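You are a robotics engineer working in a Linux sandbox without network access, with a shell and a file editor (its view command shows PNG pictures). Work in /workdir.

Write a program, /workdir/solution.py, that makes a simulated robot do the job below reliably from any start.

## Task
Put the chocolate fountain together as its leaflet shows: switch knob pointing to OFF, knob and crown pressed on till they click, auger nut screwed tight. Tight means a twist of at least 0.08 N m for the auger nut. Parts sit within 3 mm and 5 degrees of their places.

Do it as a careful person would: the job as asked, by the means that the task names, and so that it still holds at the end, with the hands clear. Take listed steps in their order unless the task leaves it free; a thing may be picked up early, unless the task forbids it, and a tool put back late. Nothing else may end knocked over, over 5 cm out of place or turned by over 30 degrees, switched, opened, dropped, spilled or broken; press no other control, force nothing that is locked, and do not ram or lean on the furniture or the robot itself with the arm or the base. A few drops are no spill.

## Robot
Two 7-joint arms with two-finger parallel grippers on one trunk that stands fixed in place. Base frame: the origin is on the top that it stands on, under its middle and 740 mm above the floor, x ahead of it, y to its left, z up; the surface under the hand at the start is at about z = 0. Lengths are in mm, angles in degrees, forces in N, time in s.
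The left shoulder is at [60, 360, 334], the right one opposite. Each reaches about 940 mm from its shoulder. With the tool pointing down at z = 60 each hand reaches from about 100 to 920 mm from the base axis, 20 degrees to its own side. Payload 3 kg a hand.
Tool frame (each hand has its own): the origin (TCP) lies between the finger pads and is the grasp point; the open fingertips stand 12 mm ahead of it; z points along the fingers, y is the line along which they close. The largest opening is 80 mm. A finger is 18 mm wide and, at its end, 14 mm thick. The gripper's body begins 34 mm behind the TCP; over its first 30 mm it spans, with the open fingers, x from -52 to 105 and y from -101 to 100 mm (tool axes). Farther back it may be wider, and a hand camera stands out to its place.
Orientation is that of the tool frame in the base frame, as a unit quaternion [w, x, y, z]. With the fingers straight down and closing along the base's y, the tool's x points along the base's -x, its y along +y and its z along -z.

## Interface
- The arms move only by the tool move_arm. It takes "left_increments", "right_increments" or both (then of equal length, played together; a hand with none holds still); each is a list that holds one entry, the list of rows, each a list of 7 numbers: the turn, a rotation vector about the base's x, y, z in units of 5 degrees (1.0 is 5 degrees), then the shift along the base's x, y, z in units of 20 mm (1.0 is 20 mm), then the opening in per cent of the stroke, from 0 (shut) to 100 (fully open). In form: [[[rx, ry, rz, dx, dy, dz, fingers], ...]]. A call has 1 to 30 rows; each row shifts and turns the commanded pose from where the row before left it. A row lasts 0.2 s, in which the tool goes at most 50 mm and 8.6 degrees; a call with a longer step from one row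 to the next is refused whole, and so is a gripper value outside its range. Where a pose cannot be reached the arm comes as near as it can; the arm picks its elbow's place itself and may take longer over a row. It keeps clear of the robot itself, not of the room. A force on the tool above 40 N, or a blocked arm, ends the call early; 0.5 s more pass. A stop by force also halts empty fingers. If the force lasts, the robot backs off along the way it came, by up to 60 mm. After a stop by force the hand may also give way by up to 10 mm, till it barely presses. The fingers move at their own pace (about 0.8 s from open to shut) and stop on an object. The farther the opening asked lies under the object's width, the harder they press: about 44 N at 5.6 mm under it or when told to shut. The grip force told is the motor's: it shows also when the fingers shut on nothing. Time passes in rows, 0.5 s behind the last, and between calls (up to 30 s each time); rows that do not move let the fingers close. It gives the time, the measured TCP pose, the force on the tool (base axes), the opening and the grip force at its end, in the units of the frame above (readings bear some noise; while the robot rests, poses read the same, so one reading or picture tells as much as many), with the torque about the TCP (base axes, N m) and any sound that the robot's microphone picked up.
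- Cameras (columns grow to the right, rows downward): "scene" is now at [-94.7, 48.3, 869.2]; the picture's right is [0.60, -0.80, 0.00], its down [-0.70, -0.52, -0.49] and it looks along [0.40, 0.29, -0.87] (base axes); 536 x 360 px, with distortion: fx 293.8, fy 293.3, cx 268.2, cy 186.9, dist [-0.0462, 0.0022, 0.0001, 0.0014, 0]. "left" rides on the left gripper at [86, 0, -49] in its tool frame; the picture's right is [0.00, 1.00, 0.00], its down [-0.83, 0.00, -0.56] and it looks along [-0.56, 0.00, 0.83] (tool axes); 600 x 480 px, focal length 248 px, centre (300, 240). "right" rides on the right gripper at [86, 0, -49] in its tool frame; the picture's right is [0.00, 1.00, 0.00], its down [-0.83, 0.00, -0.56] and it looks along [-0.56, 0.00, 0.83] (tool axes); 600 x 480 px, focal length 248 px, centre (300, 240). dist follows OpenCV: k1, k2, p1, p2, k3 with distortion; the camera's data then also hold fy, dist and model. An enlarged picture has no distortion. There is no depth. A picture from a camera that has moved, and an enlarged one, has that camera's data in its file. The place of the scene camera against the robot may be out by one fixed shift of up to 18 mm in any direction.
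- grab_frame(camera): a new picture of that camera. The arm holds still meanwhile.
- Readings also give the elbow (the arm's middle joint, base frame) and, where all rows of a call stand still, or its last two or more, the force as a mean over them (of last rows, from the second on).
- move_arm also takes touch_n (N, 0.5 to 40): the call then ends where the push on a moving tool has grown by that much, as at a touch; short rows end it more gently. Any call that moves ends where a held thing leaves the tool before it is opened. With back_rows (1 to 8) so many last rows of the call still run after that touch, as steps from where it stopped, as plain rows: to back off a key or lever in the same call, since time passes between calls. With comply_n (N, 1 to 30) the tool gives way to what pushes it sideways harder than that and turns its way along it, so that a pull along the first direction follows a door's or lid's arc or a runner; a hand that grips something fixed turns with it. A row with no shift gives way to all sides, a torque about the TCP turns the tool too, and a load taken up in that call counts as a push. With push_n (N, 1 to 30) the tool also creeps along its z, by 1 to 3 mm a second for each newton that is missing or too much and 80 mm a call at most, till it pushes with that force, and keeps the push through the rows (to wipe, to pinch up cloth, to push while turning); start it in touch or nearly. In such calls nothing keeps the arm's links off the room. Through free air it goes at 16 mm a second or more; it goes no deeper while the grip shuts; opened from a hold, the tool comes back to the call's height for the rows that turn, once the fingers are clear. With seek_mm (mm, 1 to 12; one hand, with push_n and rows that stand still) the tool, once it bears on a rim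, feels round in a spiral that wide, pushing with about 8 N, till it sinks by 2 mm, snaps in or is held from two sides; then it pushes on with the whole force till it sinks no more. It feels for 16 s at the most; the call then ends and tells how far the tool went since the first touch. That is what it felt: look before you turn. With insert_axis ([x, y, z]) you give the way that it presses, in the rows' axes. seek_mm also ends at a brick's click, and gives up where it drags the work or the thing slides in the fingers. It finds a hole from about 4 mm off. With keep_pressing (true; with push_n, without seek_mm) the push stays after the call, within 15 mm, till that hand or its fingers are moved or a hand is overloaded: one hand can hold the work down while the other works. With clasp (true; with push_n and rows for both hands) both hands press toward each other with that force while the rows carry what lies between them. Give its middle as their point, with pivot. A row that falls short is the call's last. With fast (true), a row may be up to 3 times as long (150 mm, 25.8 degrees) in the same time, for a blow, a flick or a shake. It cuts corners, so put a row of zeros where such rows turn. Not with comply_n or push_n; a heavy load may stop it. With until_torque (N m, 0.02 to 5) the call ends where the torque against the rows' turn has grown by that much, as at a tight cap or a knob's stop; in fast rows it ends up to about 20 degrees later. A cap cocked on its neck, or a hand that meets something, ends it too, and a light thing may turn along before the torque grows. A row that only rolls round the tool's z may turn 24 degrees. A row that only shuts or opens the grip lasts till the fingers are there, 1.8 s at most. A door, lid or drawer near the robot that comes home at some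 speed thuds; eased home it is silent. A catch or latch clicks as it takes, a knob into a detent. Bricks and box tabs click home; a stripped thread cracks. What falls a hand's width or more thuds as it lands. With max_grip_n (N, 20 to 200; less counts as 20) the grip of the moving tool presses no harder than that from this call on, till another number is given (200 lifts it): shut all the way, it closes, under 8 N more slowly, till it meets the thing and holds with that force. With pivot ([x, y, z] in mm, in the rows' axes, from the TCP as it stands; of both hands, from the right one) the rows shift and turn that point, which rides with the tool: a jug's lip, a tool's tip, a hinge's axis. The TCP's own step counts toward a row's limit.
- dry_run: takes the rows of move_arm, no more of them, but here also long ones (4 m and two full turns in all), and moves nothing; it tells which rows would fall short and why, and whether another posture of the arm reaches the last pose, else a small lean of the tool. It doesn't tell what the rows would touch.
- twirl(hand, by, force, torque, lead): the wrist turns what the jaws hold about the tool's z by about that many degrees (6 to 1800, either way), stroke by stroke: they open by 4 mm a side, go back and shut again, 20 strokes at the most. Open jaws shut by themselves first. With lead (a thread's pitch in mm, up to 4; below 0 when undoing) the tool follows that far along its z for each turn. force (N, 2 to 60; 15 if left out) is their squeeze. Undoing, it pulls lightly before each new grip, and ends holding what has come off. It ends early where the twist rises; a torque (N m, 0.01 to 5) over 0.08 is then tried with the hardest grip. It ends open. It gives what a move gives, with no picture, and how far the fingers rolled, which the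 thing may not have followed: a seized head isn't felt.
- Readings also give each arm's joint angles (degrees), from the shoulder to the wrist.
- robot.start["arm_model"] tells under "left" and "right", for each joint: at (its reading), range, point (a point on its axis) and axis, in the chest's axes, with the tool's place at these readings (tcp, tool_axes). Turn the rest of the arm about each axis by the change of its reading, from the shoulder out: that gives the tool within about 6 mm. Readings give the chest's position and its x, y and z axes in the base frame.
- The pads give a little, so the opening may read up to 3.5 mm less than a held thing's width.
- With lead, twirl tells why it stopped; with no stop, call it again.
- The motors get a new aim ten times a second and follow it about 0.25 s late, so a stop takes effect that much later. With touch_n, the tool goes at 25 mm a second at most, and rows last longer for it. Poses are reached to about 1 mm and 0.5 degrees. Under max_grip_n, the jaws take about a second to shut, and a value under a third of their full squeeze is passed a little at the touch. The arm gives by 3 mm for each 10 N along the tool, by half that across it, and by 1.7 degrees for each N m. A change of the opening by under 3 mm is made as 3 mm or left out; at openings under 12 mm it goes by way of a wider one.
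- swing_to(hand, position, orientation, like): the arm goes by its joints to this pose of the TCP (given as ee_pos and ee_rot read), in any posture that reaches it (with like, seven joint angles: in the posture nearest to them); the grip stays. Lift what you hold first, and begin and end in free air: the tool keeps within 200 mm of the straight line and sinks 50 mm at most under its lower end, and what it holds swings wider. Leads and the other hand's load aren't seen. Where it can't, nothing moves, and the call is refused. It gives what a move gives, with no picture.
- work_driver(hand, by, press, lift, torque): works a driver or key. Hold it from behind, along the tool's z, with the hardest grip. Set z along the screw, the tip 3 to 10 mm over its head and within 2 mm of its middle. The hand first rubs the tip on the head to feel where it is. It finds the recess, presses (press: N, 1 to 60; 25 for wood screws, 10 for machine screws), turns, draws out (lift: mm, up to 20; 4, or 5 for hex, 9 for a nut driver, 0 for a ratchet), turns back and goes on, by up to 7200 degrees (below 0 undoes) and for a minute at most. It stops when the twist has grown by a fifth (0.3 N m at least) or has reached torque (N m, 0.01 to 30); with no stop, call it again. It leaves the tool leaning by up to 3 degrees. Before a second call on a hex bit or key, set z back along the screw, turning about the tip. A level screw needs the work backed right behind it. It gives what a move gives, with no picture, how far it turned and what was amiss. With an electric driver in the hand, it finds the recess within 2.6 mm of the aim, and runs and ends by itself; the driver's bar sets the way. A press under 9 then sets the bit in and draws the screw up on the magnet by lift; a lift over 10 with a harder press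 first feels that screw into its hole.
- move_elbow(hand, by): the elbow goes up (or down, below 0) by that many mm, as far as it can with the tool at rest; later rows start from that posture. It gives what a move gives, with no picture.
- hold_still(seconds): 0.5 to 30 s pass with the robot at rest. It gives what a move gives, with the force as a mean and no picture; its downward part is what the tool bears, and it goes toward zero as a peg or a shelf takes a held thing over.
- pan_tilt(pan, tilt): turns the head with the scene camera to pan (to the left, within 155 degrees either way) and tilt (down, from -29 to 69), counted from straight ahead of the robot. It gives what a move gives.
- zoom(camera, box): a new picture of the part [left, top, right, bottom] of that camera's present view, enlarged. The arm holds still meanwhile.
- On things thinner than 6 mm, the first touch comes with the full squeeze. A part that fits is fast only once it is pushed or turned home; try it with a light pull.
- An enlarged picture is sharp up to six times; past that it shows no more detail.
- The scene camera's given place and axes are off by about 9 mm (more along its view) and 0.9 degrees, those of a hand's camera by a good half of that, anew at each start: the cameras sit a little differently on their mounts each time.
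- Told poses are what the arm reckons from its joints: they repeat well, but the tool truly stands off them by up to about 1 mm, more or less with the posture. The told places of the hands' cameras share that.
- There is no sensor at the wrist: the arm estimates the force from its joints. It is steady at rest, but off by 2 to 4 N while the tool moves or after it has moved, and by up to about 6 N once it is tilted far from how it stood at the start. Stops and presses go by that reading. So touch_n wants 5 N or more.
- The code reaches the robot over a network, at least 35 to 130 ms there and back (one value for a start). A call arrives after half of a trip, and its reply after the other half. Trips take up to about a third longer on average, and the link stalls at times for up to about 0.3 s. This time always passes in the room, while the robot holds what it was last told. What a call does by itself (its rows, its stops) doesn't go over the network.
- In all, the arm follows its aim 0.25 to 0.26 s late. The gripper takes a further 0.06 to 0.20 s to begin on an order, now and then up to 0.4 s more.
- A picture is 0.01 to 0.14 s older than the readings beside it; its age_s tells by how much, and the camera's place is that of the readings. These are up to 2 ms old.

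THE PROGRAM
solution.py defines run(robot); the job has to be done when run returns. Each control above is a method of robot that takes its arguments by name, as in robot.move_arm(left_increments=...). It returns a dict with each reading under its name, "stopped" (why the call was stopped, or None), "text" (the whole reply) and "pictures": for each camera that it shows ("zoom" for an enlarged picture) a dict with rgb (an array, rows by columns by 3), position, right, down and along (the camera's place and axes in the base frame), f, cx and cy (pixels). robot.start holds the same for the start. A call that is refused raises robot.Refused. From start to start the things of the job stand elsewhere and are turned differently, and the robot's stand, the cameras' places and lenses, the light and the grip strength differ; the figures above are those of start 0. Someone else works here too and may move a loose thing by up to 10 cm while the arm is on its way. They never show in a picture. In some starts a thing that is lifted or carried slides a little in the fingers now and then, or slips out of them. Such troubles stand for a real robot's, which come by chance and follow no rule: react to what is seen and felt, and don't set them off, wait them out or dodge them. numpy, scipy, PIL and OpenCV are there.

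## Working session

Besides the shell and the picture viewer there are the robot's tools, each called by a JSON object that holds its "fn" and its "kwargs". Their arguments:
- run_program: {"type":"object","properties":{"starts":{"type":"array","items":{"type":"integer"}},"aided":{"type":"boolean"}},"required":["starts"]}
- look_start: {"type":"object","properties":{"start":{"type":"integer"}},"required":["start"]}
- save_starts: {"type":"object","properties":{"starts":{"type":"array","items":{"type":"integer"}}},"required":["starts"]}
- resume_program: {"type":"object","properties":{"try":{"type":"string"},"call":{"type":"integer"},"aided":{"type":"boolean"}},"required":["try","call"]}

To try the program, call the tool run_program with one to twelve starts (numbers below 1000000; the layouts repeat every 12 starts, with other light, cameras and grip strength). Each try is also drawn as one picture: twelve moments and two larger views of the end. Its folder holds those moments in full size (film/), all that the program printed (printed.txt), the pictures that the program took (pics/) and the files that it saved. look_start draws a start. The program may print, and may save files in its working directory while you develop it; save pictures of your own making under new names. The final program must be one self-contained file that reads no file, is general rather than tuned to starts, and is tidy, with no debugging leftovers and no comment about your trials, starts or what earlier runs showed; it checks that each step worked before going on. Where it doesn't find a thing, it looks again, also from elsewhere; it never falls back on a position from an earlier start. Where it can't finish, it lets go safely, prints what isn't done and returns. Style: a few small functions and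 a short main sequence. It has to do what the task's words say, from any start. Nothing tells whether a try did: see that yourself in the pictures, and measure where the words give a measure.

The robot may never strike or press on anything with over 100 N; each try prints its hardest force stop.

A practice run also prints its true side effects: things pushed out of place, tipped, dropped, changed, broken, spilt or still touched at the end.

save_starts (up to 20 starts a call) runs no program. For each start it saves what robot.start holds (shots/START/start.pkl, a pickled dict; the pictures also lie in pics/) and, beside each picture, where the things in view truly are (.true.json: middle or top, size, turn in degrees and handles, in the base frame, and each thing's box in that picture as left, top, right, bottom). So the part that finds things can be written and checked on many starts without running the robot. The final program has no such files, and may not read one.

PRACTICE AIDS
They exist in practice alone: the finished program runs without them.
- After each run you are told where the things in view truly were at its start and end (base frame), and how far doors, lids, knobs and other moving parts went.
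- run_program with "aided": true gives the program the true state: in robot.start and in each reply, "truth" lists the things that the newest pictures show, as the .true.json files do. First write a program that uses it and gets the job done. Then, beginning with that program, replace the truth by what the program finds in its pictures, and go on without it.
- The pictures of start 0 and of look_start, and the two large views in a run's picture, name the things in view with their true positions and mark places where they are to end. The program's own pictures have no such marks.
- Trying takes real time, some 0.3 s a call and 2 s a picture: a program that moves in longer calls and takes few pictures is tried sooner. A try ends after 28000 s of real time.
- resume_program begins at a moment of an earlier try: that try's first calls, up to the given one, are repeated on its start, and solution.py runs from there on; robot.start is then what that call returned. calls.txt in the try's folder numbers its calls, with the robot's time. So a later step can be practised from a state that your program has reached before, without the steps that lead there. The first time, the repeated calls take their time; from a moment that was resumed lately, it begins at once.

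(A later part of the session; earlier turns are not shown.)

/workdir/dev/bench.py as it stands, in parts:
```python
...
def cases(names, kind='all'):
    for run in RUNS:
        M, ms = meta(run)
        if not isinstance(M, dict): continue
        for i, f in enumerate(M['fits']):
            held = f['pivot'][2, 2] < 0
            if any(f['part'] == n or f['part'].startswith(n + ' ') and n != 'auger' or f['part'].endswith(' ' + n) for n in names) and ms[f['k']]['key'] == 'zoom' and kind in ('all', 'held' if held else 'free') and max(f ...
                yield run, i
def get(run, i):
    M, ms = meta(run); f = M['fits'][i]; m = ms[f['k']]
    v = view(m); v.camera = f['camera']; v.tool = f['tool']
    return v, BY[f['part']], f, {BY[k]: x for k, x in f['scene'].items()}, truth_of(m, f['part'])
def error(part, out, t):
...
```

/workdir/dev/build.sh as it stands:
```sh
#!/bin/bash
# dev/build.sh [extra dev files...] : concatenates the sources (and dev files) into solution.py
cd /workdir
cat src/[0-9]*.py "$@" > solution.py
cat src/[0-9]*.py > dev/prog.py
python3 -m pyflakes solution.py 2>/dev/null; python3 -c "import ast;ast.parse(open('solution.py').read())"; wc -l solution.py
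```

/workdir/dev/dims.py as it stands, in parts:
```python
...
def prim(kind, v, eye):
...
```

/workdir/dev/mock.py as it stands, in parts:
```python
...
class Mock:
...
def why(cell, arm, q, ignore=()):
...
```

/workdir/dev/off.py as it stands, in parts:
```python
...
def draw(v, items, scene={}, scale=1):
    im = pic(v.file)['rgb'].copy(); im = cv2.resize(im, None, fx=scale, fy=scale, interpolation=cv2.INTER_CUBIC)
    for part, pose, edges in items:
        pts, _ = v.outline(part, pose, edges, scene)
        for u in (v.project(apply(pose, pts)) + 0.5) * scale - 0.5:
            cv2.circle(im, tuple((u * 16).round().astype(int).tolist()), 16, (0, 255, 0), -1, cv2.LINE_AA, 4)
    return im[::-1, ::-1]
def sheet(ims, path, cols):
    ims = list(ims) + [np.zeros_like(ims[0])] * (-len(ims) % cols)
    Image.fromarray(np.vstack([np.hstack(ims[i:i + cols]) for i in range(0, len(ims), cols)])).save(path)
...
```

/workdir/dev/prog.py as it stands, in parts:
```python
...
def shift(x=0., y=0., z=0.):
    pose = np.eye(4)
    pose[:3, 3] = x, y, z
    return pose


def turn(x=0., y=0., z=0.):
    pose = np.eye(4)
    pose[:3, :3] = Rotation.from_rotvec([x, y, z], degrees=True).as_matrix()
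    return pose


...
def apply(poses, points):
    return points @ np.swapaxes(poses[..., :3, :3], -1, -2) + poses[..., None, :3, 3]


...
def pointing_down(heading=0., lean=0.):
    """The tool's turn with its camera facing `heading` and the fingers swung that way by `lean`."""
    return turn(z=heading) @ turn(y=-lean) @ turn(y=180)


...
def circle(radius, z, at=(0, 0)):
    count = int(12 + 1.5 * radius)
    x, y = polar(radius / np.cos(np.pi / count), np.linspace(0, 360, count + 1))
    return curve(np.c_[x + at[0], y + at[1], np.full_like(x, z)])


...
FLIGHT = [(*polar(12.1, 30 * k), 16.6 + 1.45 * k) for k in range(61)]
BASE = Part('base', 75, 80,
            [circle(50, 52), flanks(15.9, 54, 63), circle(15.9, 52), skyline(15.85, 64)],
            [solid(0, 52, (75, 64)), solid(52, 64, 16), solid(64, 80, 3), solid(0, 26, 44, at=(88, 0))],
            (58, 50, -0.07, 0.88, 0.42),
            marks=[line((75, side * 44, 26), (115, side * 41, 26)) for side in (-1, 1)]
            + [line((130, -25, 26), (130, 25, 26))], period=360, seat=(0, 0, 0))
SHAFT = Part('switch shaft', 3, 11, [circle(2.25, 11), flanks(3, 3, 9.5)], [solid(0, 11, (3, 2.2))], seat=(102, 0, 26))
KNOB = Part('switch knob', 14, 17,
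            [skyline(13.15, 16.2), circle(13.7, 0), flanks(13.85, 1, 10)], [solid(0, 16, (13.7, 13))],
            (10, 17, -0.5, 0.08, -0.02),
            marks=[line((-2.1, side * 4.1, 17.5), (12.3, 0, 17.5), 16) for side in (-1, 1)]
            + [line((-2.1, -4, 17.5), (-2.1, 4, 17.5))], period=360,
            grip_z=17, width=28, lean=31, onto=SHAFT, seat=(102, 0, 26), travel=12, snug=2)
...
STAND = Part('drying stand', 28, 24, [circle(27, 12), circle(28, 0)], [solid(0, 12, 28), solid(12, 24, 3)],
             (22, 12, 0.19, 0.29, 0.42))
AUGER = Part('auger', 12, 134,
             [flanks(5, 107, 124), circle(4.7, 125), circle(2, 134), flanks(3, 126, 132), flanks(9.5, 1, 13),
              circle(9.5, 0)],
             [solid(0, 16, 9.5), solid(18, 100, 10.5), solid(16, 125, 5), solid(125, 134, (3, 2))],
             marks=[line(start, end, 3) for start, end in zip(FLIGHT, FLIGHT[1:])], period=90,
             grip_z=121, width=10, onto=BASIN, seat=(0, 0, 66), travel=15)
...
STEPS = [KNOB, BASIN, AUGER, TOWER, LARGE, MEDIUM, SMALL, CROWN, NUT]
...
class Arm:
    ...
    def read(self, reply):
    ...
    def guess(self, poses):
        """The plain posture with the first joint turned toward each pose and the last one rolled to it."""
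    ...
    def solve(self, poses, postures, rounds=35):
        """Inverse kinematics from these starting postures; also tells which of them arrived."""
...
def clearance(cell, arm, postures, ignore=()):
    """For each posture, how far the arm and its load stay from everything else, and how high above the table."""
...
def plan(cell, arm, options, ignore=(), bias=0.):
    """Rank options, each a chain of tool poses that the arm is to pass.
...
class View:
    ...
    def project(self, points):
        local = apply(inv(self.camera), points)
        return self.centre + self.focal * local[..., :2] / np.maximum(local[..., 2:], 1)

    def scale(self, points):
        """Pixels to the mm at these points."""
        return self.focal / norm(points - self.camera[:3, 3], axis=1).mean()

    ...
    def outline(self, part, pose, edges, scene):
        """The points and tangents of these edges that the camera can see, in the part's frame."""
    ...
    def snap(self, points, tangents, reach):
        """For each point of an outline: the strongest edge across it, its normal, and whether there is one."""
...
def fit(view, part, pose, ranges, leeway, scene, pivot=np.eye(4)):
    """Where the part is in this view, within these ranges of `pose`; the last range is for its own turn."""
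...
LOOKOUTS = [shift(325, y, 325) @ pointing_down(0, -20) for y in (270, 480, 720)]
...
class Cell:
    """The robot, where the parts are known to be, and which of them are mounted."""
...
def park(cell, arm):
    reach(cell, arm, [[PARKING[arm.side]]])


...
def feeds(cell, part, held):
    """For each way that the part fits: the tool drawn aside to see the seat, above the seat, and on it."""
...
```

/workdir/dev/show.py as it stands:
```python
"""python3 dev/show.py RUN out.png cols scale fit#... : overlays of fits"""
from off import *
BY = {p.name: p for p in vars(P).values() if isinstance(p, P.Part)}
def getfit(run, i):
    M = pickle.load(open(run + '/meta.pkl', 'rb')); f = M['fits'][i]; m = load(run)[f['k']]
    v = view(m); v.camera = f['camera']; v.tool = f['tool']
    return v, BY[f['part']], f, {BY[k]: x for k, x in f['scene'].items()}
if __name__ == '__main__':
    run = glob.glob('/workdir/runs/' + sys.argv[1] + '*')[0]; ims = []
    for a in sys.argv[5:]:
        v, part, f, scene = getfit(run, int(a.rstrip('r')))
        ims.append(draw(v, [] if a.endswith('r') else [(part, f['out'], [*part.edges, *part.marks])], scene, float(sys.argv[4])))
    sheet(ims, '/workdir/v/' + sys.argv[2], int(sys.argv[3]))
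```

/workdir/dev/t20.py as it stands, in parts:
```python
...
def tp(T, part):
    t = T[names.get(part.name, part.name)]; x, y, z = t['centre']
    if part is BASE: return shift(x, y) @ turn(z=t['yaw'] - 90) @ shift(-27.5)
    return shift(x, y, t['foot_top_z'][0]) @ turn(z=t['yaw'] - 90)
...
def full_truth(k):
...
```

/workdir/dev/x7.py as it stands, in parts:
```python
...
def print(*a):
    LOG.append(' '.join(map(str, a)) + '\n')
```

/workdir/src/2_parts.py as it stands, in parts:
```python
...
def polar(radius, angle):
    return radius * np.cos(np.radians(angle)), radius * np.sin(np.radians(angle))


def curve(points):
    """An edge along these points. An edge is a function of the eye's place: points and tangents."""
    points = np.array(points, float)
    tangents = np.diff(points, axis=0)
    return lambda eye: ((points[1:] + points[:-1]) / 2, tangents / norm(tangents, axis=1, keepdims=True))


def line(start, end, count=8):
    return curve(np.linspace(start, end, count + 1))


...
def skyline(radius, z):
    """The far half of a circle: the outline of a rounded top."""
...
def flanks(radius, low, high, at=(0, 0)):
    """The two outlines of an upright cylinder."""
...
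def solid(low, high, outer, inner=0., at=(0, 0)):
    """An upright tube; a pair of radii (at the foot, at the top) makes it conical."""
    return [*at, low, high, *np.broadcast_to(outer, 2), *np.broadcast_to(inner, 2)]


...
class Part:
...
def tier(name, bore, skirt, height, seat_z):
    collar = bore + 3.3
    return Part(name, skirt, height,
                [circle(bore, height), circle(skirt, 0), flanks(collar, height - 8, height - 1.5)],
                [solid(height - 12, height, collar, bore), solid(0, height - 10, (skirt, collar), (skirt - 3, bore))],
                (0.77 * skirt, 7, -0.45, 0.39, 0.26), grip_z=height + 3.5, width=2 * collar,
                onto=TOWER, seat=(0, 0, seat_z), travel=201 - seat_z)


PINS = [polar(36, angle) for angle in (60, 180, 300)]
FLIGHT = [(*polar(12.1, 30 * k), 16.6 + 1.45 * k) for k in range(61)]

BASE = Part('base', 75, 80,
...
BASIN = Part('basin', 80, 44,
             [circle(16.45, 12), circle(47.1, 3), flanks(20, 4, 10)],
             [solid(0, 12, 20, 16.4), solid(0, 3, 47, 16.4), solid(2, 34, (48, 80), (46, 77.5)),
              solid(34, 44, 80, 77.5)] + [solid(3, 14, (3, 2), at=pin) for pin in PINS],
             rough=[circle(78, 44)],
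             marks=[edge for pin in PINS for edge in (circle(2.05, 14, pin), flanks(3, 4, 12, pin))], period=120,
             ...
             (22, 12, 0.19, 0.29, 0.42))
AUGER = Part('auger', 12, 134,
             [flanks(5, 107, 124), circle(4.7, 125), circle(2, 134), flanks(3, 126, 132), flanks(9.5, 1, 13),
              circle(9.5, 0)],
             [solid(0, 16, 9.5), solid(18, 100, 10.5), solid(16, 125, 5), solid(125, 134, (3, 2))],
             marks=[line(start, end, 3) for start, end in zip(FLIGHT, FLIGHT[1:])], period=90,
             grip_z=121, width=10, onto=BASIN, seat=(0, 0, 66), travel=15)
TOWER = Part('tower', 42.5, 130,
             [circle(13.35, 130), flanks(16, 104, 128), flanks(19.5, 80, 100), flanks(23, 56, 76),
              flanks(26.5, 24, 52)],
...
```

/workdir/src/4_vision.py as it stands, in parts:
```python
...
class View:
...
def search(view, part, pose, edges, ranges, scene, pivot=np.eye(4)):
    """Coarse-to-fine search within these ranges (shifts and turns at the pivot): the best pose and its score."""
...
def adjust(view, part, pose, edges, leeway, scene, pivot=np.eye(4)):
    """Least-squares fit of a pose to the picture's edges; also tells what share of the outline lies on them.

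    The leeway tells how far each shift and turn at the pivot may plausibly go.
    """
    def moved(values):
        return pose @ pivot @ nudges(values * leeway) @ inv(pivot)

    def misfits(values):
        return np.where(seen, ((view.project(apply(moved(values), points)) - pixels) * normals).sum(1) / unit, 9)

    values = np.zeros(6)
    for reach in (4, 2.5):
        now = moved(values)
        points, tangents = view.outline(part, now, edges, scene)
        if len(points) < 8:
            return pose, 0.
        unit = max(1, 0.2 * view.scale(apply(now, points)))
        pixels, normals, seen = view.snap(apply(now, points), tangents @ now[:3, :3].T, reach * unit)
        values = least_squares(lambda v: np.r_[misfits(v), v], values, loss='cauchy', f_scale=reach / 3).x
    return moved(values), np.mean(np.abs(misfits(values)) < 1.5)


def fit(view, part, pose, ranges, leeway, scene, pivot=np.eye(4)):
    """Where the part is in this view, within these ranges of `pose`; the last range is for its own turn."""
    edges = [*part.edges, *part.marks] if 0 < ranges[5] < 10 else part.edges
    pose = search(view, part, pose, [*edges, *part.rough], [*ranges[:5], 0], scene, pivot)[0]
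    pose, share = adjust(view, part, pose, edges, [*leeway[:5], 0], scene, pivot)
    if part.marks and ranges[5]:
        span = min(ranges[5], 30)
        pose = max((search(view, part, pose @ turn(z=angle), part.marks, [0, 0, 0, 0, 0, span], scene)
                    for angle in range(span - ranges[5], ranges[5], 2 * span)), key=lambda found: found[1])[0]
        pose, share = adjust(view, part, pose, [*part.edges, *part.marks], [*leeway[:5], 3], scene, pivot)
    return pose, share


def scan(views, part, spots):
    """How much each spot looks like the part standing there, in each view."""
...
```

```bash
cd /workdir/dev; cat > dims2.py <<'E'
"""measures further edges on pictures whose fit is good"""
from bench import *
from dims import prim
def probe(name, kind, model, x0, limit=10, out='m.png', least=0.9, reaches=(0.9, 0.6, 0.4, 0.3), scale=0.75):
    C = [c for c in cases([name], kind)]; V = []
    for c in C[::-1]:
        v, part, f, scene, t = get(*c)
        if f['share'] >= least and part.name.endswith(name): V.append((v, f['out'], scene, c))
    V = V[::max(1, len(V) // limit)][:limit]; keys = list(x0); x = np.array([x0[k] for k in keys], float); xs = x.copy()
    def geo(x, k):
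        eye = (inv(V[k][1]) @ V[k][0].camera)[:3, 3]; ps = [(*prim(m[0], m[1], eye), m[2:] and m[2]) for m in model(**dict(zip(keys, x)))]
        keep = np.concatenate([np.ones(len(p), bool) if not side else (p[:, :2] @ eye[:2] / norm(eye[:2]) / norm(p[:, :2], axis=1) * (1 if side == 'near' else -1) > 0.1) for p, t, side in ps])
        return np.concatenate([p for p, _, _ in ps]), np.concatenate([t for _, t, _ in ps]), np.concatenate([[i] * len(p[0]) for i, p in enumerate(ps)]), keep
    for reach in reaches:
        meas = []
        for k, (v, T, scene, _) in enumerate(V):
            p, t, lab, keep = geo(x, k)
            vis, _ = v.outline(part, T, [lambda e: (p, t)], {q: s for q, s in scene.items() if q is not part})
            m = np.array([(np.abs(vis - q).sum(1) < 1e-9).any() for q in p]) & keep
            sc = v.scale(apply(T, p)); px, nr, seen = v.snap(apply(T, p), t @ T[:3, :3].T, max(2, reach * sc))
            meas.append((px, nr, m & seen, sc, lab, m))
        def res(x, split=False):
            out = [((V[k][0].project(apply(V[k][1], geo(x, k)[0])) - px) * nr).sum(1) / sc / 0.1 for k, (px, nr, m, sc, lab, _) in enumerate(meas)]
            return out if split else np.r_[np.concatenate([o[m[2]] for o, m in zip(out, meas)]), (x - xs) / 3]
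        x = least_squares(res, x, loss='cauchy').x
    print(name, kind, {k: round(float(v), 2) for k, v in zip(keys, x)})
    for k, (r, m) in enumerate(zip(res(x, True), meas)):
        print('  ', V[k][3][0][-7:], V[k][3][1], ' '.join(f'{np.median(r[m[2]&(m[4]==j)])/10:5.2f}/{np.median(np.abs(r[m[2]&(m[4]==j)]))/10:.2f}({(m[2]&(m[4]==j)).sum()}/{(m[5]&(m[4]==j)).sum()})' if (m[2] & (m[4] == j)).any() else '   -   ' for j in range(m[4].max() + 1)))
    ims = []
    for k in range(min(len(V), 4)):
        p, t, _, _ = geo(x, k); m = meas[k][5]; ims.append(draw(V[k][0], [(part, V[k][1], [lambda e: (p[m], t[m])])], {}, scale))
    return ims
from scipy.optimize import least_squares
if __name__ == '__main__':
    ims = []
    for nm, b, s, h in (('small', 16.45, 38, 24), ('medium', 19.95, 49, 25), ('large', 23.45, 60, 26)):
        ims += probe(nm + ' tier', 'all', lambda ro, zo, zb, rj, zj: [('c', (ro, zo), 'far'), ('c', (b, zb), 'far'), ('c', (rj, zj), 'near')], dict(ro=b + 3.3, zo=h - 0.5, zb=h - 14, rj=b + 3.5, zj=h - 10), limit=8, reaches=(2, 1.2, .7, .4), least=0.88)
    sheet(ims, '/workdir/v/a.png', 4)
E
python3 dims2.py
```

```text
small tier all {'ro': 19.42, 'zo': 23.81, 'zb': 10.69, 'rj': 19.95, 'zj': 14.0}
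   start29 112 -0.08/0.14(5/5)    -       -   
   start29 111 -0.02/0.02(23/23) -0.10/0.10(25/25)    -   
   start29 109  0.01/0.02(24/24) -0.08/0.08(24/25)    -   
   start29 108 -0.02/0.06(28/28) -0.02/0.03(28/28)    -   
   start28 125 -0.08/0.08(23/23)  0.09/0.09(26/27)    -   
   start28 123  0.08/0.08(23/23)  0.13/0.13(26/27)    -   
   start28 122  0.07/0.09(28/28)  0.01/0.04(28/28)    -   
   start24 123 -0.08/0.20(6/6)    -       -   
medium tier all {'ro': 23.77, 'zo': 23.05, 'zb': 11.63, 'rj': 23.45, 'zj': 15.0}
   start31 98 -0.27/0.27(2/2)  0.05/0.06(27/28)    -   
   start29 101    -    -0.10/0.10(24/24)    -   
   start29 97 -0.43/0.43(1/1) -0.22/0.22(29/29)    -   
   start28 115    -     0.15/0.15(26/26)    -   
   start28 111 -0.44/0.44(1/1) -0.01/0.05(28/28)    -   
   start24 113 -0.10/0.10(4/4)    -       -   
   start24 109 -0.38/0.38(2/2) -0.02/0.04(27/28)    -   
   start24 106  0.01/0.09(27/28)  0.12/0.12(28/28)    -   
large tier all {'ro': 26.2, 'zo': 25.97, 'zb': 12.62, 'rj': 26.95, 'zj': 16.0}
   start31 88 -0.07/0.07(2/2)    -       -   
   start31 85 -0.00/0.04(26/26) -0.11/0.11(27/27)    -   
   start29 87 -0.03/0.04(25/25) -0.15/0.15(27/27)    -   
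   start28 102 -0.04/0.04(4/4)    -       -   
   start28 99  0.13/0.13(25/25)  0.13/0.13(28/28)    -   
   start24 98 -0.10/0.11(24/24)  0.01/0.07(28/28)    -   
   _start2 39  0.15/0.15(2/3)    -       -   
   _start2 36  0.06/0.06(24/24)  0.02/0.07(28/28)    -   
```

View /workdir/v/a.png

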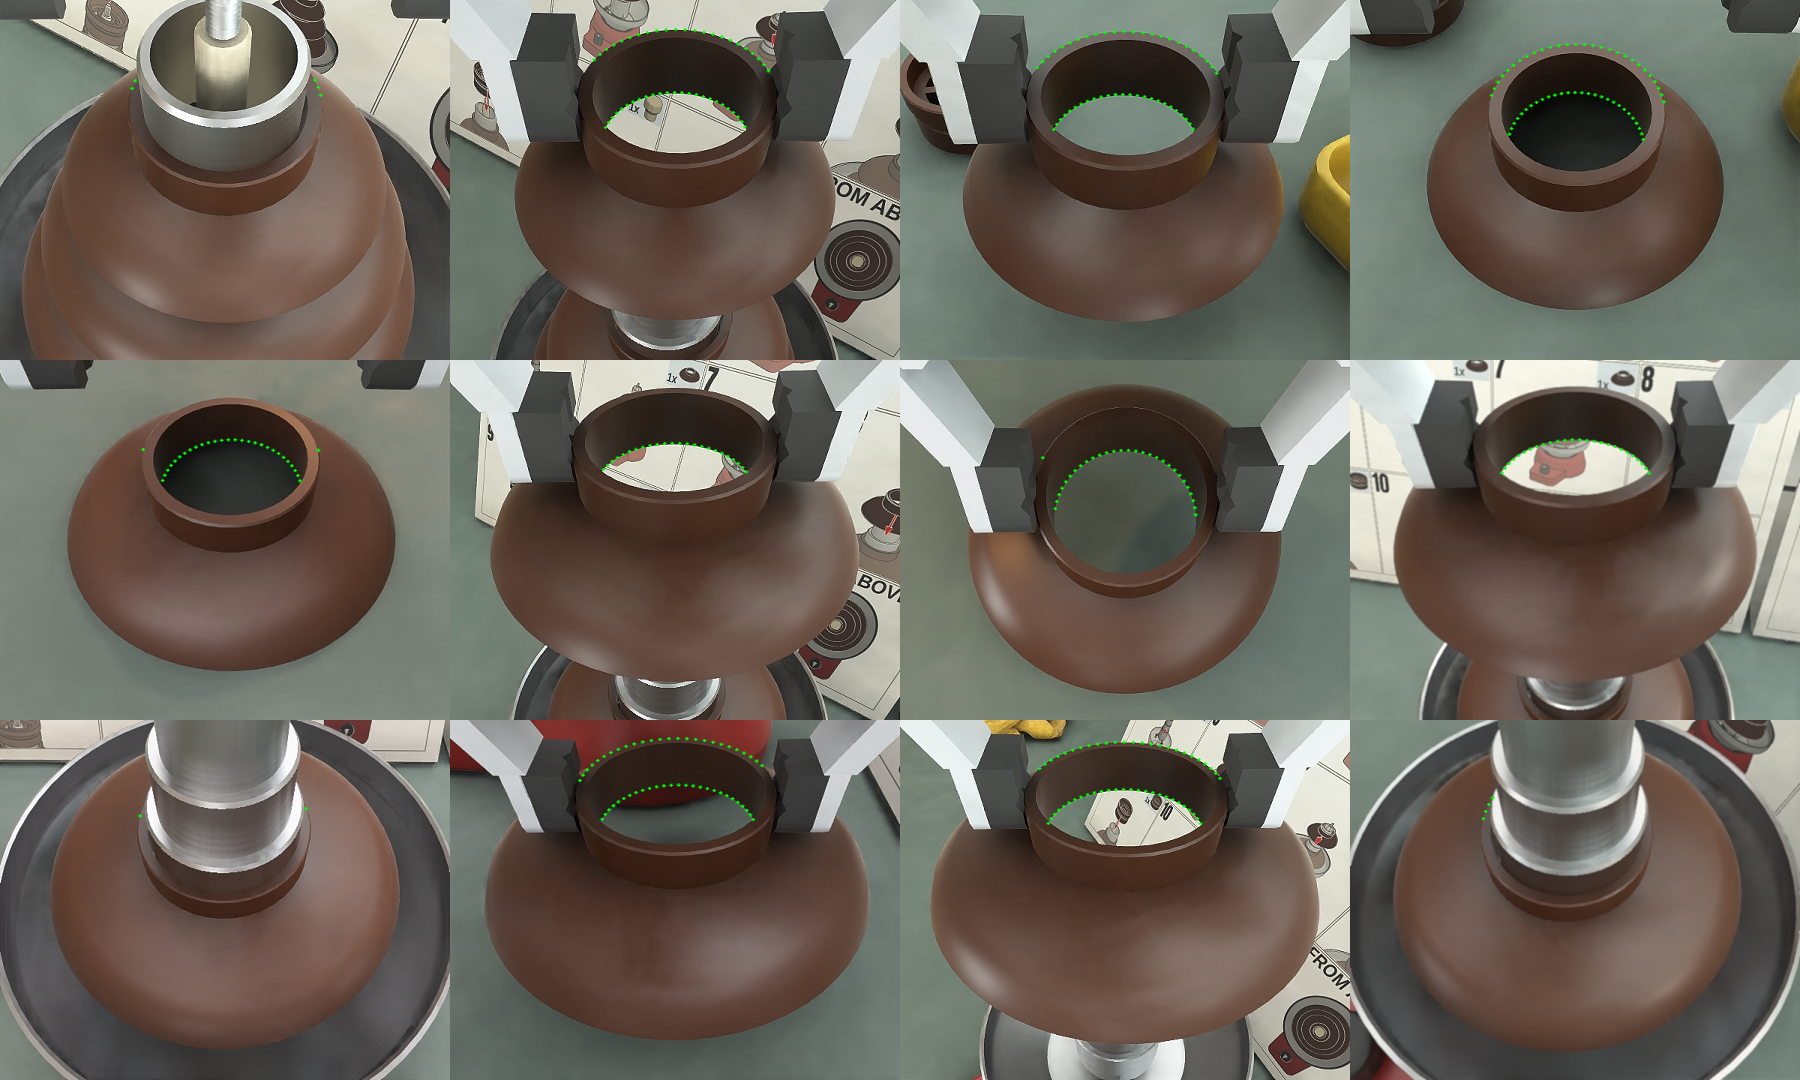

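```bash
cd /workdir/dev; cat > t24.py <<'E'
from bench import *
ims=[]
C=[c for c in cases(['auger'],'all')]
seen=set()
for c in C:
    v,part,f,scene,t=get(*c)
    if t is None or f['share']<0.7 or '27' in c[0][-2:] : continue
    T=f['out']; eye=(inv(T)@v.camera)[:3,3]; az=round(np.degrees(np.arctan2(eye[1],eye[0]))/15)*15; held=f['pivot'][2,2]<0
    if (az,held) in seen or T[2,3]>64 and not held: continue
    seen.add((az,held))
    im=pic(v.file)['rgb']; c0=v.project(apply(T,np.array([[0,0,108.]])))[0]
    k=3; M=np.float32([[k,0,225-k*c0[0]],[0,k,225-k*c0[1]]]); im=cv2.warpAffine(im,M,(450,450),flags=cv2.INTER_CUBIC)
    for p in P.FLIGHT[-13:]+[(5,0,103.6),(4.7,0,125),(0,4.7,125),(-4.7,0,125),(0,-4.7,125)]:
        u=v.project(apply(T,np.array([p])))[0]*k+M[:,2]; cv2.circle(im,tuple(u.round().astype(int).tolist()),2,(0,255,0),-1)
    im=im[::-1,::-1].copy(); cv2.putText(im,f'{c[0][-7:]} {c[1]} az{az}',(5,20),0,0.6,(255,0,0),2); ims.append(im)
print(len(ims)); sheet(ims[:12],'/workdir/v/a.png',4)
E
python3 t24.py
```

```text
11
```

View /workdir/v/a.png

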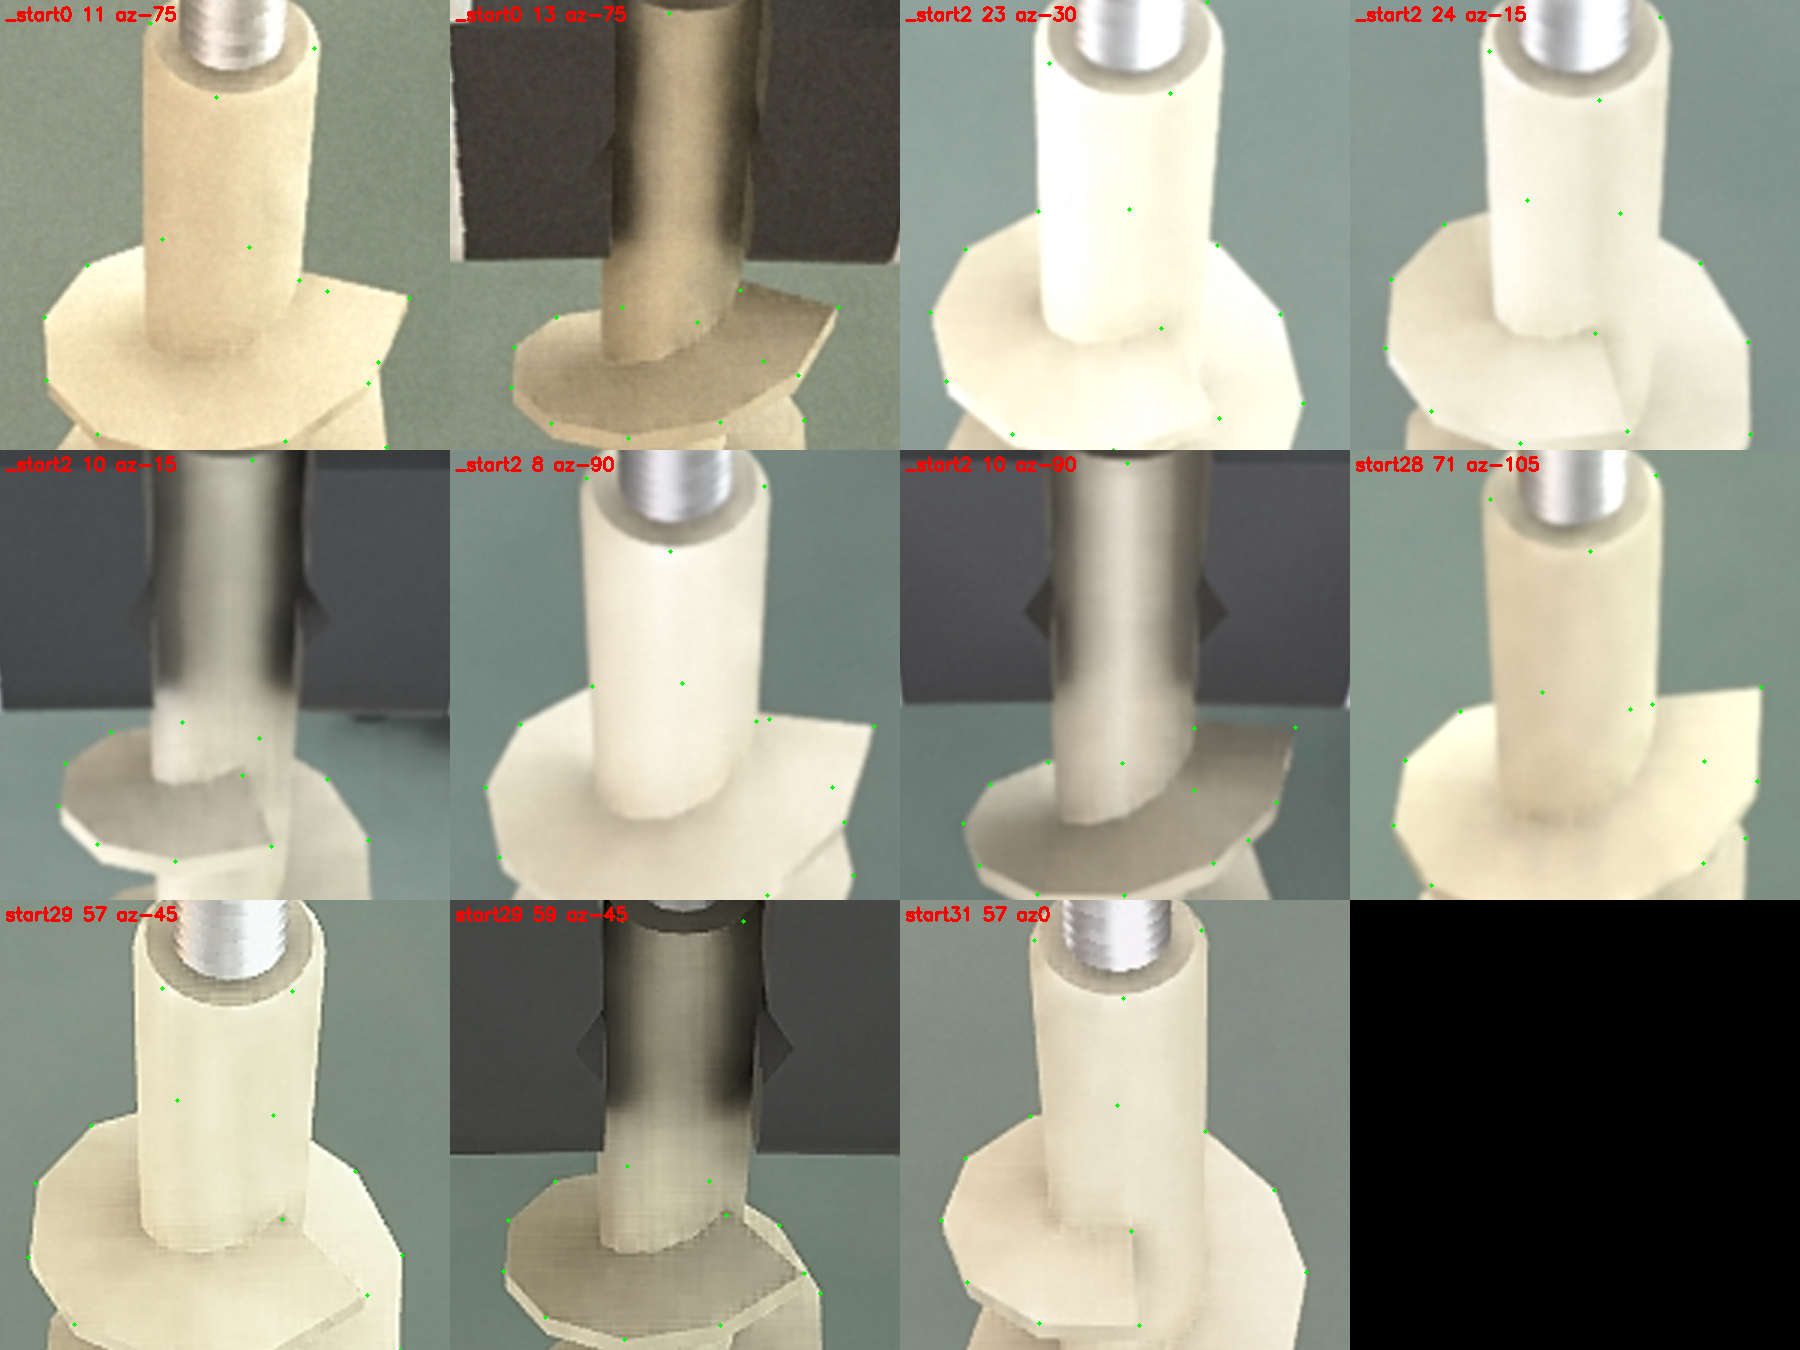

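```bash
cd /workdir && python3 - <<'E'
p='src/2_parts.py'; s=open(p).read()
s=s.replace("""                [circle(bore, height), circle(skirt, 0), flanks(collar, height - 8, height - 1.5)],
                [solid(height - 12, height, collar, bore), solid(0, height - 10, (skirt, collar), (skirt - 3, bore))],""",
"""                [circle(bore, height), skyline(bore + 2.9, height - 0.1), skyline(bore, height - 13.35),
                 circle(skirt, 0), flanks(collar, height - 8, height - 1.5)],
                [solid(height - 13.3, height - 0.3, collar, bore),
                 solid(0, height - 10, (skirt, collar), (skirt - 3, bore + 1))],""")
s=s.replace("""FLIGHT = [(*polar(12.1, 30 * k), 16.6 + 1.45 * k) for k in range(61)]
""","""FLIGHT = np.array([(*polar(12.1, 30 * k), 16.7 + 1.45 * k) for k in range(61)])     # the corners of the auger's screw
""")
i=s.index("AUGER = Part("); j=s.index("TOWER = Part(")
s=s[:i]+'''AUGER = Part('auger', 12, 134,
             [flanks(5, 107, 124), circle(4.3, 125), circle(2, 134), flanks(3, 126, 132), flanks(9.5, 1, 13),
              circle(9.5, 0)],
             [solid(0, 16, 9.5), solid(18, 86, 10.5), solid(16, 124.5, 5), solid(125, 134, (3, 2))],
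             marks=[curve(FLIGHT), curve(FLIGHT[:49] - [0, 0, 1.5]), line(FLIGHT[60], (5.5, 0, 104), 16)]
             + [line(FLIGHT[k], FLIGHT[k + 1], 8) for k in range(48, 60)], period=90,
             grip_z=121, width=10, onto=BASIN, seat=(0, 0, 66), travel=15)
'''+s[j:]
s=s.replace("[circle(13.35, 130), flanks(16, 104, 128),","[circle(13.35, 130), skyline(15.5, 129.8), flanks(16, 104, 128),")
open(p,'w').write(s)
E
dev/build.sh; cd dev; cat > t25.py <<'E'
from bench import *
def one2(a):
    run, i, seed = a
    v, part, f, scene, t = get(run, i); rng = np.random.default_rng(seed * 1000 + i)
    if t is None or f['out'][2,3] > 64 and f['pivot'][2,2] > 0: return None
    held = f['pivot'][2,2] < 0
    pose = f['out'] @ turn(z=rng.uniform(-180, 180)) @ shift(*rng.uniform(-2, 2, 2))
    pose[2, 3] = t['foot_top_z'][0] + rng.uniform(-1, 1)
    out, share = P.fit(v, part, pose, [10, 10, 0, 0, 0, 180], (2, 2, 1, 0, 0), scene)
    return run[-7:], i, held, error(part, out, t), round(share, 2)
if __name__ == '__main__':
    cv2.setNumThreads(1)
    R = [r for r in Pool(2).map(one2, [(r, i, s) for r, i in cases(['auger']) for s in range(2)], 4) if r]
    for r in R:
        if abs(r[3][3]) > 2.5 or r[4] < 0.62: print(r)
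    E = np.array([r[3] for r in R if abs(r[3][3]) < 10]); print(len(R), np.median(E, 0), E.std(0), np.percentile([r[4] for r in R], [0, 5, 50]))
E
export OMP_NUM_THREADS=1 OPENBLAS_NUM_THREADS=1; python3 t25.py; python3 bench.py tier,tower all
```

```text
955 solution.py
('_start2', 25, np.True_, array([  -1.11,   -3.6 ,   -0.75, -140.33,    2.89]), np.float64(0.52))
('_start2', 25, np.True_, array([ 0.9 ,  3.75, -0.37, 27.81,  2.89]), np.float64(0.63))
('_start2', 12, np.True_, array([ 0.99, -0.09,  0.53, 25.55, -0.09]), np.float64(0.72))
('_start2', 10, np.True_, array([ 0.11,  0.6 ,  0.26, 24.56,  0.4 ]), np.float64(0.78))
('_start2', 10, np.True_, array([ 0.53, -0.36,  0.72, 23.41,  0.11]), np.float64(0.76))
('_start2', 12, np.True_, array([ 0.85, -0.03,  0.9 , 25.78,  0.16]), np.float64(0.77))
('start27', 88, np.True_, array([-1.  ,  0.64,  0.04, -4.24, -0.91]), np.float64(0.83))
('start27', 88, np.True_, array([-1.36,  0.59,  0.31, -9.39, -0.91]), np.float64(0.78))
('start27', 90, np.True_, array([-0.92,  0.26,  0.56, -6.93, -1.13]), np.float64(0.8))
('start27', 90, np.True_, array([-0.91,  0.25,  0.56, -6.07, -1.13]), np.float64(0.8))
('start27', 92, np.True_, array([-2.21,  0.97,  1.5 ,  2.94, -1.15]), np.float64(0.78))
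('start28', 75, np.True_, array([-0.12,  0.02,  0.76, 26.28,  0.14]), np.float64(0.77))
82 [ 0.09  0.01 -0.08  0.03  0.  ] [0.72 0.6  0.6  1.73 0.38] [0.52 0.72 0.84]
('large tier', np.False_) 11 share min/5%/med 0.79 0.79 0.88 time 0.24 med [ 0.1  -0.13 -0.12  0.    0.  ] sd [0.38 0.42 0.52 0.   0.28]
('large tier', np.True_) 11 share min/5%/med 0.92 0.92 0.93 time 0.17 med [ 0.04  0.22 -0.38  0.    0.17] sd [0.39 0.63 0.47 0.   0.21]
('medium tier', np.False_) 14 share min/5%/med 0.85 0.85 0.93 time 0.19 med [-0.19  0.14 -0.6   0.    0.  ] sd [0.62 0.68 0.52 0.   0.21]
('medium tier', np.True_) 22 share min/5%/med 0.65 0.7 0.97 time 0.16 med [-0.01 -0.07 -0.44  0.    0.22] sd [0.63 0.6  0.76 0.   0.58]
      038_start29 97 [-0.31 -0.2   1.36  0.   -0.76] 0.96
      038_start31 96 [ 0.24 -0.72 -2.31  0.   -1.49] 0.7
('small tier', np.False_) 8 share min/5%/med 0.87 0.88 0.95 time 0.14 med [ 0.08  0.17 -0.33  0.    0.08] sd [0.54 0.47 0.55 0.   0.16]
('small tier', np.True_) 8 share min/5%/med 0.98 0.98 1.0 time 0.11 med [-0.05 -0.01 -0.04  0.    0.3 ] sd [0.41 0.34 0.39 0.   0.16]
('tower', np.False_) 43 share min/5%/med 0.0 0.47 0.93 time 0.28 med [0.53 0.02 0.25 0.01 0.  ] sd [ 8.53 32.58 14.95  4.66 14.77]
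      029_start0 0 [ -55.82 -216.13   99.18   30.84  -97.95] 0.0
      038_start28 133 [ 2.14 -0.15  2.18  0.4   0.  ] 0.49
      038_start28 134 [ 2.72  0.72 -0.34  0.4   0.  ] 0.46
      038_start28 135 [ 1.99 -0.22  2.11  0.4   0.  ] 0.47
      038_start28 136 [ 2.84  0.71 -0.38  0.4   0.  ] 0.47
('tower', np.True_) 12 share min/5%/med 0.78 0.8 0.9 time 0.35 med [ 0.42  0.07 -0.4  -0.08  0.19] sd [0.71 0.72 0.62 0.35 0.23]
```

```bash
cd /workdir && python3 - <<'E'
p='src/4_vision.py'; s=open(p).read()
i=s.index("        span = min(ranges[5], 30)"); j=s.index("    return pose, share\n\n\ndef scan")
s=s[:i]+'''        span = min(ranges[5], 15)
        turns = sorted((search(view, part, pose @ turn(z=angle), part.marks, [0, 0, 0, 0, 0, span], scene)
                        for angle in range(span - ranges[5], ranges[5], 2 * span)), key=lambda found: -found[1])
        pose, share = max((adjust(view, part, pose, [*part.edges, *part.marks], [*leeway[:5], 3], scene, pivot)
                           for pose, _ in turns[:3]), key=lambda found: found[1])
'''+s[j:]
s=s.replace("return moved(values), np.mean(np.abs(misfits(values)) < 1.5)","return moved(values), np.mean(1 / (1 + (misfits(values) / 1.5) ** 4))")
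open(p,'w').write(s)
E
dev/build.sh; cd dev; export OMP_NUM_THREADS=1 OPENBLAS_NUM_THREADS=1; python3 t25.py
```

```text
956 solution.py
('_start2', 25, np.True_, array([  -1.02,   -3.42,   -1.11, -118.19,    2.89]), np.float64(0.54))
('_start2', 25, np.True_, array([ 0.89,  3.81, -0.36, 29.26,  2.89]), np.float64(0.61))
('_start2', 12, np.True_, array([ 0.98, -0.09,  0.54, 25.49, -0.09]), np.float64(0.71))
('_start2', 10, np.True_, array([ 0.25,  0.6 ,  0.18, 25.72,  0.4 ]), np.float64(0.74))
('_start2', 10, np.True_, array([ 0.93, -0.37,  0.57, 28.71,  0.11]), np.float64(0.77))
('_start2', 12, np.True_, array([ 0.77, -0.06,  0.9 , 23.52,  0.16]), np.float64(0.77))
('start27', 86, np.True_, array([ -0.9 ,  -0.45,   1.57, -20.21,   1.01]), np.float64(0.74))
('start27', 86, np.True_, array([-0.6 ,  0.43,  0.98, 28.89,  1.01]), np.float64(0.78))
('start27', 88, np.True_, array([-1.27,  0.61,  0.22, -8.56, -0.91]), np.float64(0.76))
('start27', 88, np.True_, array([-0.75,  0.69, -0.15, 26.99, -0.91]), np.float64(0.78))
('start27', 90, np.True_, array([-1.11,  0.22,  0.72, -7.6 , -1.13]), np.float64(0.74))
('start27', 92, np.True_, array([-2.19,  0.97,  1.48,  2.87, -1.15]), np.float64(0.73))
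('start27', 94, np.True_, array([ 0.57,  0.74, -1.75,  4.92,  0.39]), np.float64(0.79))
('start28', 75, np.True_, array([-0.05,  0.04,  0.7 , 26.31,  0.14]), np.float64(0.74))
82 [ 0.16  0.01 -0.11  0.    0.  ] [0.71 0.6  0.56 1.58 0.33] [0.54 0.74 0.84]
```

```bash
cd /workdir && python3 - <<'E'
p='src/4_vision.py'; s=open(p).read()
i=s.index("        span = min(ranges[5], 15)"); j=s.index("    return pose, share\n\n\ndef scan")
s=s[:i]+'''        span = min(ranges[5], 30)
        pose = max((search(view, part, pose @ turn(z=angle), part.marks, [0, 0, 0, 0, 0, span], scene)
                    for angle in range(span - ranges[5], ranges[5], 2 * span)), key=lambda found: found[1])[0]
        pose, share = adjust(view, part, pose, [*part.edges, *part.marks], [*leeway[:5], 3], scene, pivot)
'''+s[j:]
open(p,'w').write(s)
E
dev/build.sh; cd dev; cat > t26.py <<'E'
from t20 import *
def setup(k):
    r = Mock(k); r.verbose = False; r.state['stopped'] = None; c = Cell(r); T = full_truth(k); arm = c.left
    for part in (BASE, *STEPS): c.where[part] = tp(T, part)
    c.where[SHAFT] = c.where[BASE] @ shift(*SHAFT.seat); c.where[STAND] = c.where[AUGER] @ shift(z=-12)
    park(c, c.right); reach(c, arm, [[LOOKOUTS[0]]])
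    return r, c, arm
if __name__ == '__main__':
  for k in map(int, sys.argv[1:]):
    r, c, arm = setup(k); print(k, 'base r', norm(c.where[BASE][:2, 3] - [60, 360]).round(), 'shaft r', norm(c.where[SHAFT][:2, 3] - [60, 360]).round())
    for lean in (19, 31, 41, 48, 55):
        out = []
        for h in range(0, 360, 10):
            grip = shift(z=17) @ pointing_down(h, -lean) @ shift(z=-lean / 11)
            ch = feeds(c, KNOB, inv(grip))[0]; pl = plan(c, arm, [ch], [KNOB, BASE, SHAFT])
            if pl:
                qs = [arm.solve(p[None], pl[0][2][None])[0][0] for p in ch]
                slack = min(np.minimum(q - arm.limits[:, 0], arm.limits[:, 1] - q).min() for q in qs)
                gap = min(clearance(c, arm, q[None], [KNOB, SHAFT])[0][0] for q in qs[:2]); 
                out.append(f'{h}:{pl[0][0]:.0f}/{slack:.0f}/{gap:.0f}/{why(c, arm, qs[2], [KNOB, SHAFT])[0][0]:.0f}')
        print('  ', lean, ' '.join(out))
  for z in (20, 60, 120, 170, 215, 260):
    rr = np.arange(270, 360, 5.); poses = np.array([shift(60 + x * .94, 360 + x * .342, z) @ pointing_down(20) for x in rr]); q, ok = arm.solve(poses, arm.guess(poses))
    print(z, ' '.join(f'{x:.0f}:{a:.0f}' for x, a, o in zip(rr, q[:, 3], ok) if o))
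E
python3 t26.py 1 6 8 2
```

```text
955 solution.py
1 base r 334.0 shaft r 245.0
   19 190:46/3/23/10 200:42/3/16/10 210:39/4/9/2 220:39/4/5/-7 230:42/3/5/-11 240:46/3/5/-11
   31 140:55/4/6/-7 150:41/6/10/1 160:28/8/16/6 170:19/9/22/9 180:14/10/25/12 190:12/11/22/9 200:11/12/16/6 210:9/12/10/1 220:9/12/6/-7 230:11/12/6/-11 240:13/11/6/-11 250:14/10/6/-11 260:19/9/6/-11 270:32/7/6/-11 280:47/6/6/-11 290:60/4/6/-11
   41 130:48/6/6/-11 140:31/9/6/-8 150:24/11/10/1 160:21/13/12/-2 170:18/15/9/-4 180:16/17/13/-0 190:14/18/9/-4 200:12/19/12/-2 210:10/19/10/1 220:10/19/6/-8 230:12/19/6/-11 240:14/18/6/-11 250:16/17/6/-11 260:18/15/6/-11 270:23/13/6/-11 280:28/11/6/-11 290:35/9/6/-11 300:50/6/6/-11
   48 130:34/9/6/-11 140:28/12/6/-9 150:24/15/9/-6 160:21/18/6/-8 170:19/20/2/-12 180:17/21/7/-7 190:15/23/2/-12 200:13/24/6/-8 210:11/24/9/-6 220:11/24/6/-9 230:13/24/6/-11 240:15/23/5/-13 250:17/21/6/-11 260:19/20/6/-11 270:23/17/6/-11 280:31/15/6/-11 290:38/12/6/-11 300:36/9/6/-11
   55 120:40/9/-0/-18 130:32/13/2/-15 140:29/16/6/-15 150:25/19/6/-15 160:22/22/-2/-15 170:20/24/-5/-15 180:18/26/-2/-15 190:16/28/-5/-15 200:14/29/-2/-15 210:12/29/6/-15 220:12/29/6/-15 230:14/29/2/-15 240:16/28/-0/-18 250:18/26/6/-11 260:20/24/6/-11 270:30/22/6/-11 300:59/12/6/-11 310:63/8/6/-11
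6 base r 343.0 shaft r 253.0
   19 170:47/3/23/10 180:41/4/30/11 190:35/5/23/10 200:31/5/16/10 210:28/5/9/2 220:29/5/5/-7 230:32/5/5/-11 240:36/4/5/-11 250:42/4/5/-11 260:49/3/5/-11
   31 130:58/3/6/-11 140:43/6/6/-7 150:29/7/10/1 160:19/9/16/6 170:14/10/22/9 180:12/12/25/12 190:10/13/22/9 200:8/13/16/6 210:7/13/10/1 220:7/13/6/-7 230:9/13/6/-11 240:10/12/6/-11 250:12/11/6/-11 260:14/10/6/-11 270:20/9/6/-11 280:32/7/6/-11 290:45/5/6/-11 300:55/3/6/-11
   41 130:36/8/6/-11 140:24/10/6/-8 150:21/13/10/1 160:18/15/12/-2 170:15/17/9/-4 180:13/18/13/-0 190:11/19/9/-4 200:10/20/12/-2 210:8/21/10/1 220:8/21/6/-8 230:10/20/6/-11 240:12/19/6/-11 250:15/18/6/-11 260:16/16/6/-11 270:18/14/6/-11 280:26/12/6/-11 290:39/10/6/-11 300:54/7/6/-11
   48 130:29/11/6/-11 140:25/14/6/-9 150:21/17/9/-6 160:18/19/6/-8 170:16/21/2/-12 180:14/23/7/-7 190:12/24/2/-12 200:10/25/6/-8 210:8/26/9/-6 220:9/26/6/-9 230:11/25/6/-11 240:14/24/5/-13 250:23/23/6/-11 260:31/21/6/-11 270:27/19/6/-11 280:58/16/6/-11
   55 120:34/10/-0/-18 130:29/14/2/-15 140:26/18/6/-15 150:22/21/6/-15 160:19/23/-2/-15 170:18/26/-5/-15 180:15/28/-2/-15 190:13/29/-5/-15 200:11/30/-2/-15 210:9/31/6/-15 220:10/31/6/-15 230:12/30/2/-15 240:21/29/-0/-18 250:38/27/6/-11 260:60/25/6/-11 270:64/23/6/-11
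8 base r 304.0 shaft r 213.0
   19 
   31 170:46/4/22/9 180:37/5/25/12 190:30/6/22/9 200:24/6/16/6 210:21/6/10/1 220:22/6/6/-7 230:27/6/6/-11 240:33/5/6/-11 250:41/4/6/-11 260:52/3/6/-11
   41 140:56/4/6/-8 150:39/7/10/1 160:24/8/12/-2 170:17/10/9/-4 180:15/12/13/-0 190:13/13/9/-4 200:11/13/12/-2 210:9/14/10/1 220:10/13/6/-8 230:12/13/6/-11 240:14/12/6/-11 250:16/11/6/-11 260:20/9/6/-11 270:30/8/6/-11 280:46/6/6/-11 290:64/3/6/-11
   48 130:64/5/6/-11 140:35/8/6/-9 150:24/11/9/-6 160:21/13/6/-8 170:19/15/2/-12 180:16/16/7/-7 190:14/17/2/-12 200:12/18/6/-8 210:10/19/9/-6 220:11/18/6/-9 230:13/18/6/-11 240:15/17/5/-13 250:17/16/6/-11 260:20/14/6/-11 270:23/12/6/-11 280:48/10/6/-11 290:75/7/6/-11 300:88/4/6/-11
   55 120:91/5/-0/-18 130:41/9/2/-15 140:29/12/6/-15 150:25/15/6/-15 160:22/17/-2/-15 170:20/19/-5/-15 180:17/21/-2/-15 190:15/22/-5/-15 200:13/23/-2/-15 210:11/24/6/-15 220:12/23/6/-15 230:14/23/2/-15 240:16/22/-0/-18 250:18/20/6/-11 260:23/18/6/-11 270:40/16/6/-11
2 base r 342.0 shaft r 246.0
   19 180:43/3/30/11 190:39/4/23/10 200:36/4/16/10 210:36/4/9/2 220:39/4/5/-7 230:44/3/5/-11
   31 120:68/3/6/-11 130:51/5/6/-11 140:37/6/6/-7 150:24/8/10/1 160:16/9/16/6 170:12/10/22/9 180:10/11/25/12 190:8/12/22/9 200:7/12/16/6 210:7/12/10/1 220:9/12/6/-7 230:10/11/6/-11 240:12/10/6/-11 250:17/9/6/-11 260:26/8/6/-11 270:38/6/6/-11 280:52/4/6/-11
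   41 120:44/6/6/-11 130:27/9/6/-11 140:21/11/6/-8 150:18/14/10/1 160:15/15/12/-2 170:13/17/9/-4 180:11/18/13/-0 190:9/19/9/-4 200:8/19/12/-2 210:8/19/10/1 220:10/19/6/-8 230:12/18/6/-11 240:14/17/6/-11 250:16/15/6/-11 260:18/13/6/-11 270:20/11/6/-11 280:30/9/6/-11 290:51/6/6/-11
   48 120:30/10/5/-13 130:25/13/6/-11 140:22/15/6/-9 150:19/18/9/-6 160:17/20/6/-8 170:14/22/2/-12 180:12/23/7/-7 190:10/24/2/-12 200:8/24/6/-8 210:9/24/9/-6 220:11/24/6/-9 230:13/23/6/-11 240:15/21/5/-13 250:17/20/6/-11 260:19/17/6/-11 270:28/15/6/-11 280:59/12/6/-11
   55 110:37/9/6/-11 120:30/13/-0/-18 130:26/16/2/-15 140:22/19/6/-15 150:19/22/6/-15 160:18/24/-2/-15 170:15/26/-5/-15 180:13/28/-2/-15 190:11/29/-5/-15 200:9/29/-2/-15 210:9/29/6/-15 220:12/29/6/-15 230:14/28/2/-15 240:16/26/-0/-18 250:19/24/6/-11 260:35/22/6/-11 270:54/19/6/-11
20 270:171 275:171 280:171 285:171 290:171 295:170 300:170 305:169 310:168 315:167 320:166 325:166 330:165 335:164 340:163 345:162 350:162 355:161
60 270:171 275:171 280:171 285:171 290:171 295:171 300:171 305:171 310:171 315:170 320:169 325:168 330:167 335:166 340:166 345:165 350:164 355:163
120 275:171 280:171 285:171 290:171 295:171 300:171 305:171 310:171 315:171 320:171 325:170 330:169 335:168 340:167 345:166 350:165 355:164
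170 270:171 275:171 280:171 285:171 290:171 295:171 300:171 305:171 310:171 315:171 320:170 325:169 330:168 335:167 340:166 345:166 350:165 355:164
215 270:171 275:171 280:171 285:171 290:171 295:171 300:171 305:170 310:169 315:169 320:168 325:167 330:166 335:165 340:164 345:164 350:163 355:162
260 270:171 275:171 280:170 285:170 290:169 295:168 300:167 305:167 310:166 315:165 320:164 325:164 330:163 335:162 340:161 345:160 350:160 355:159
```

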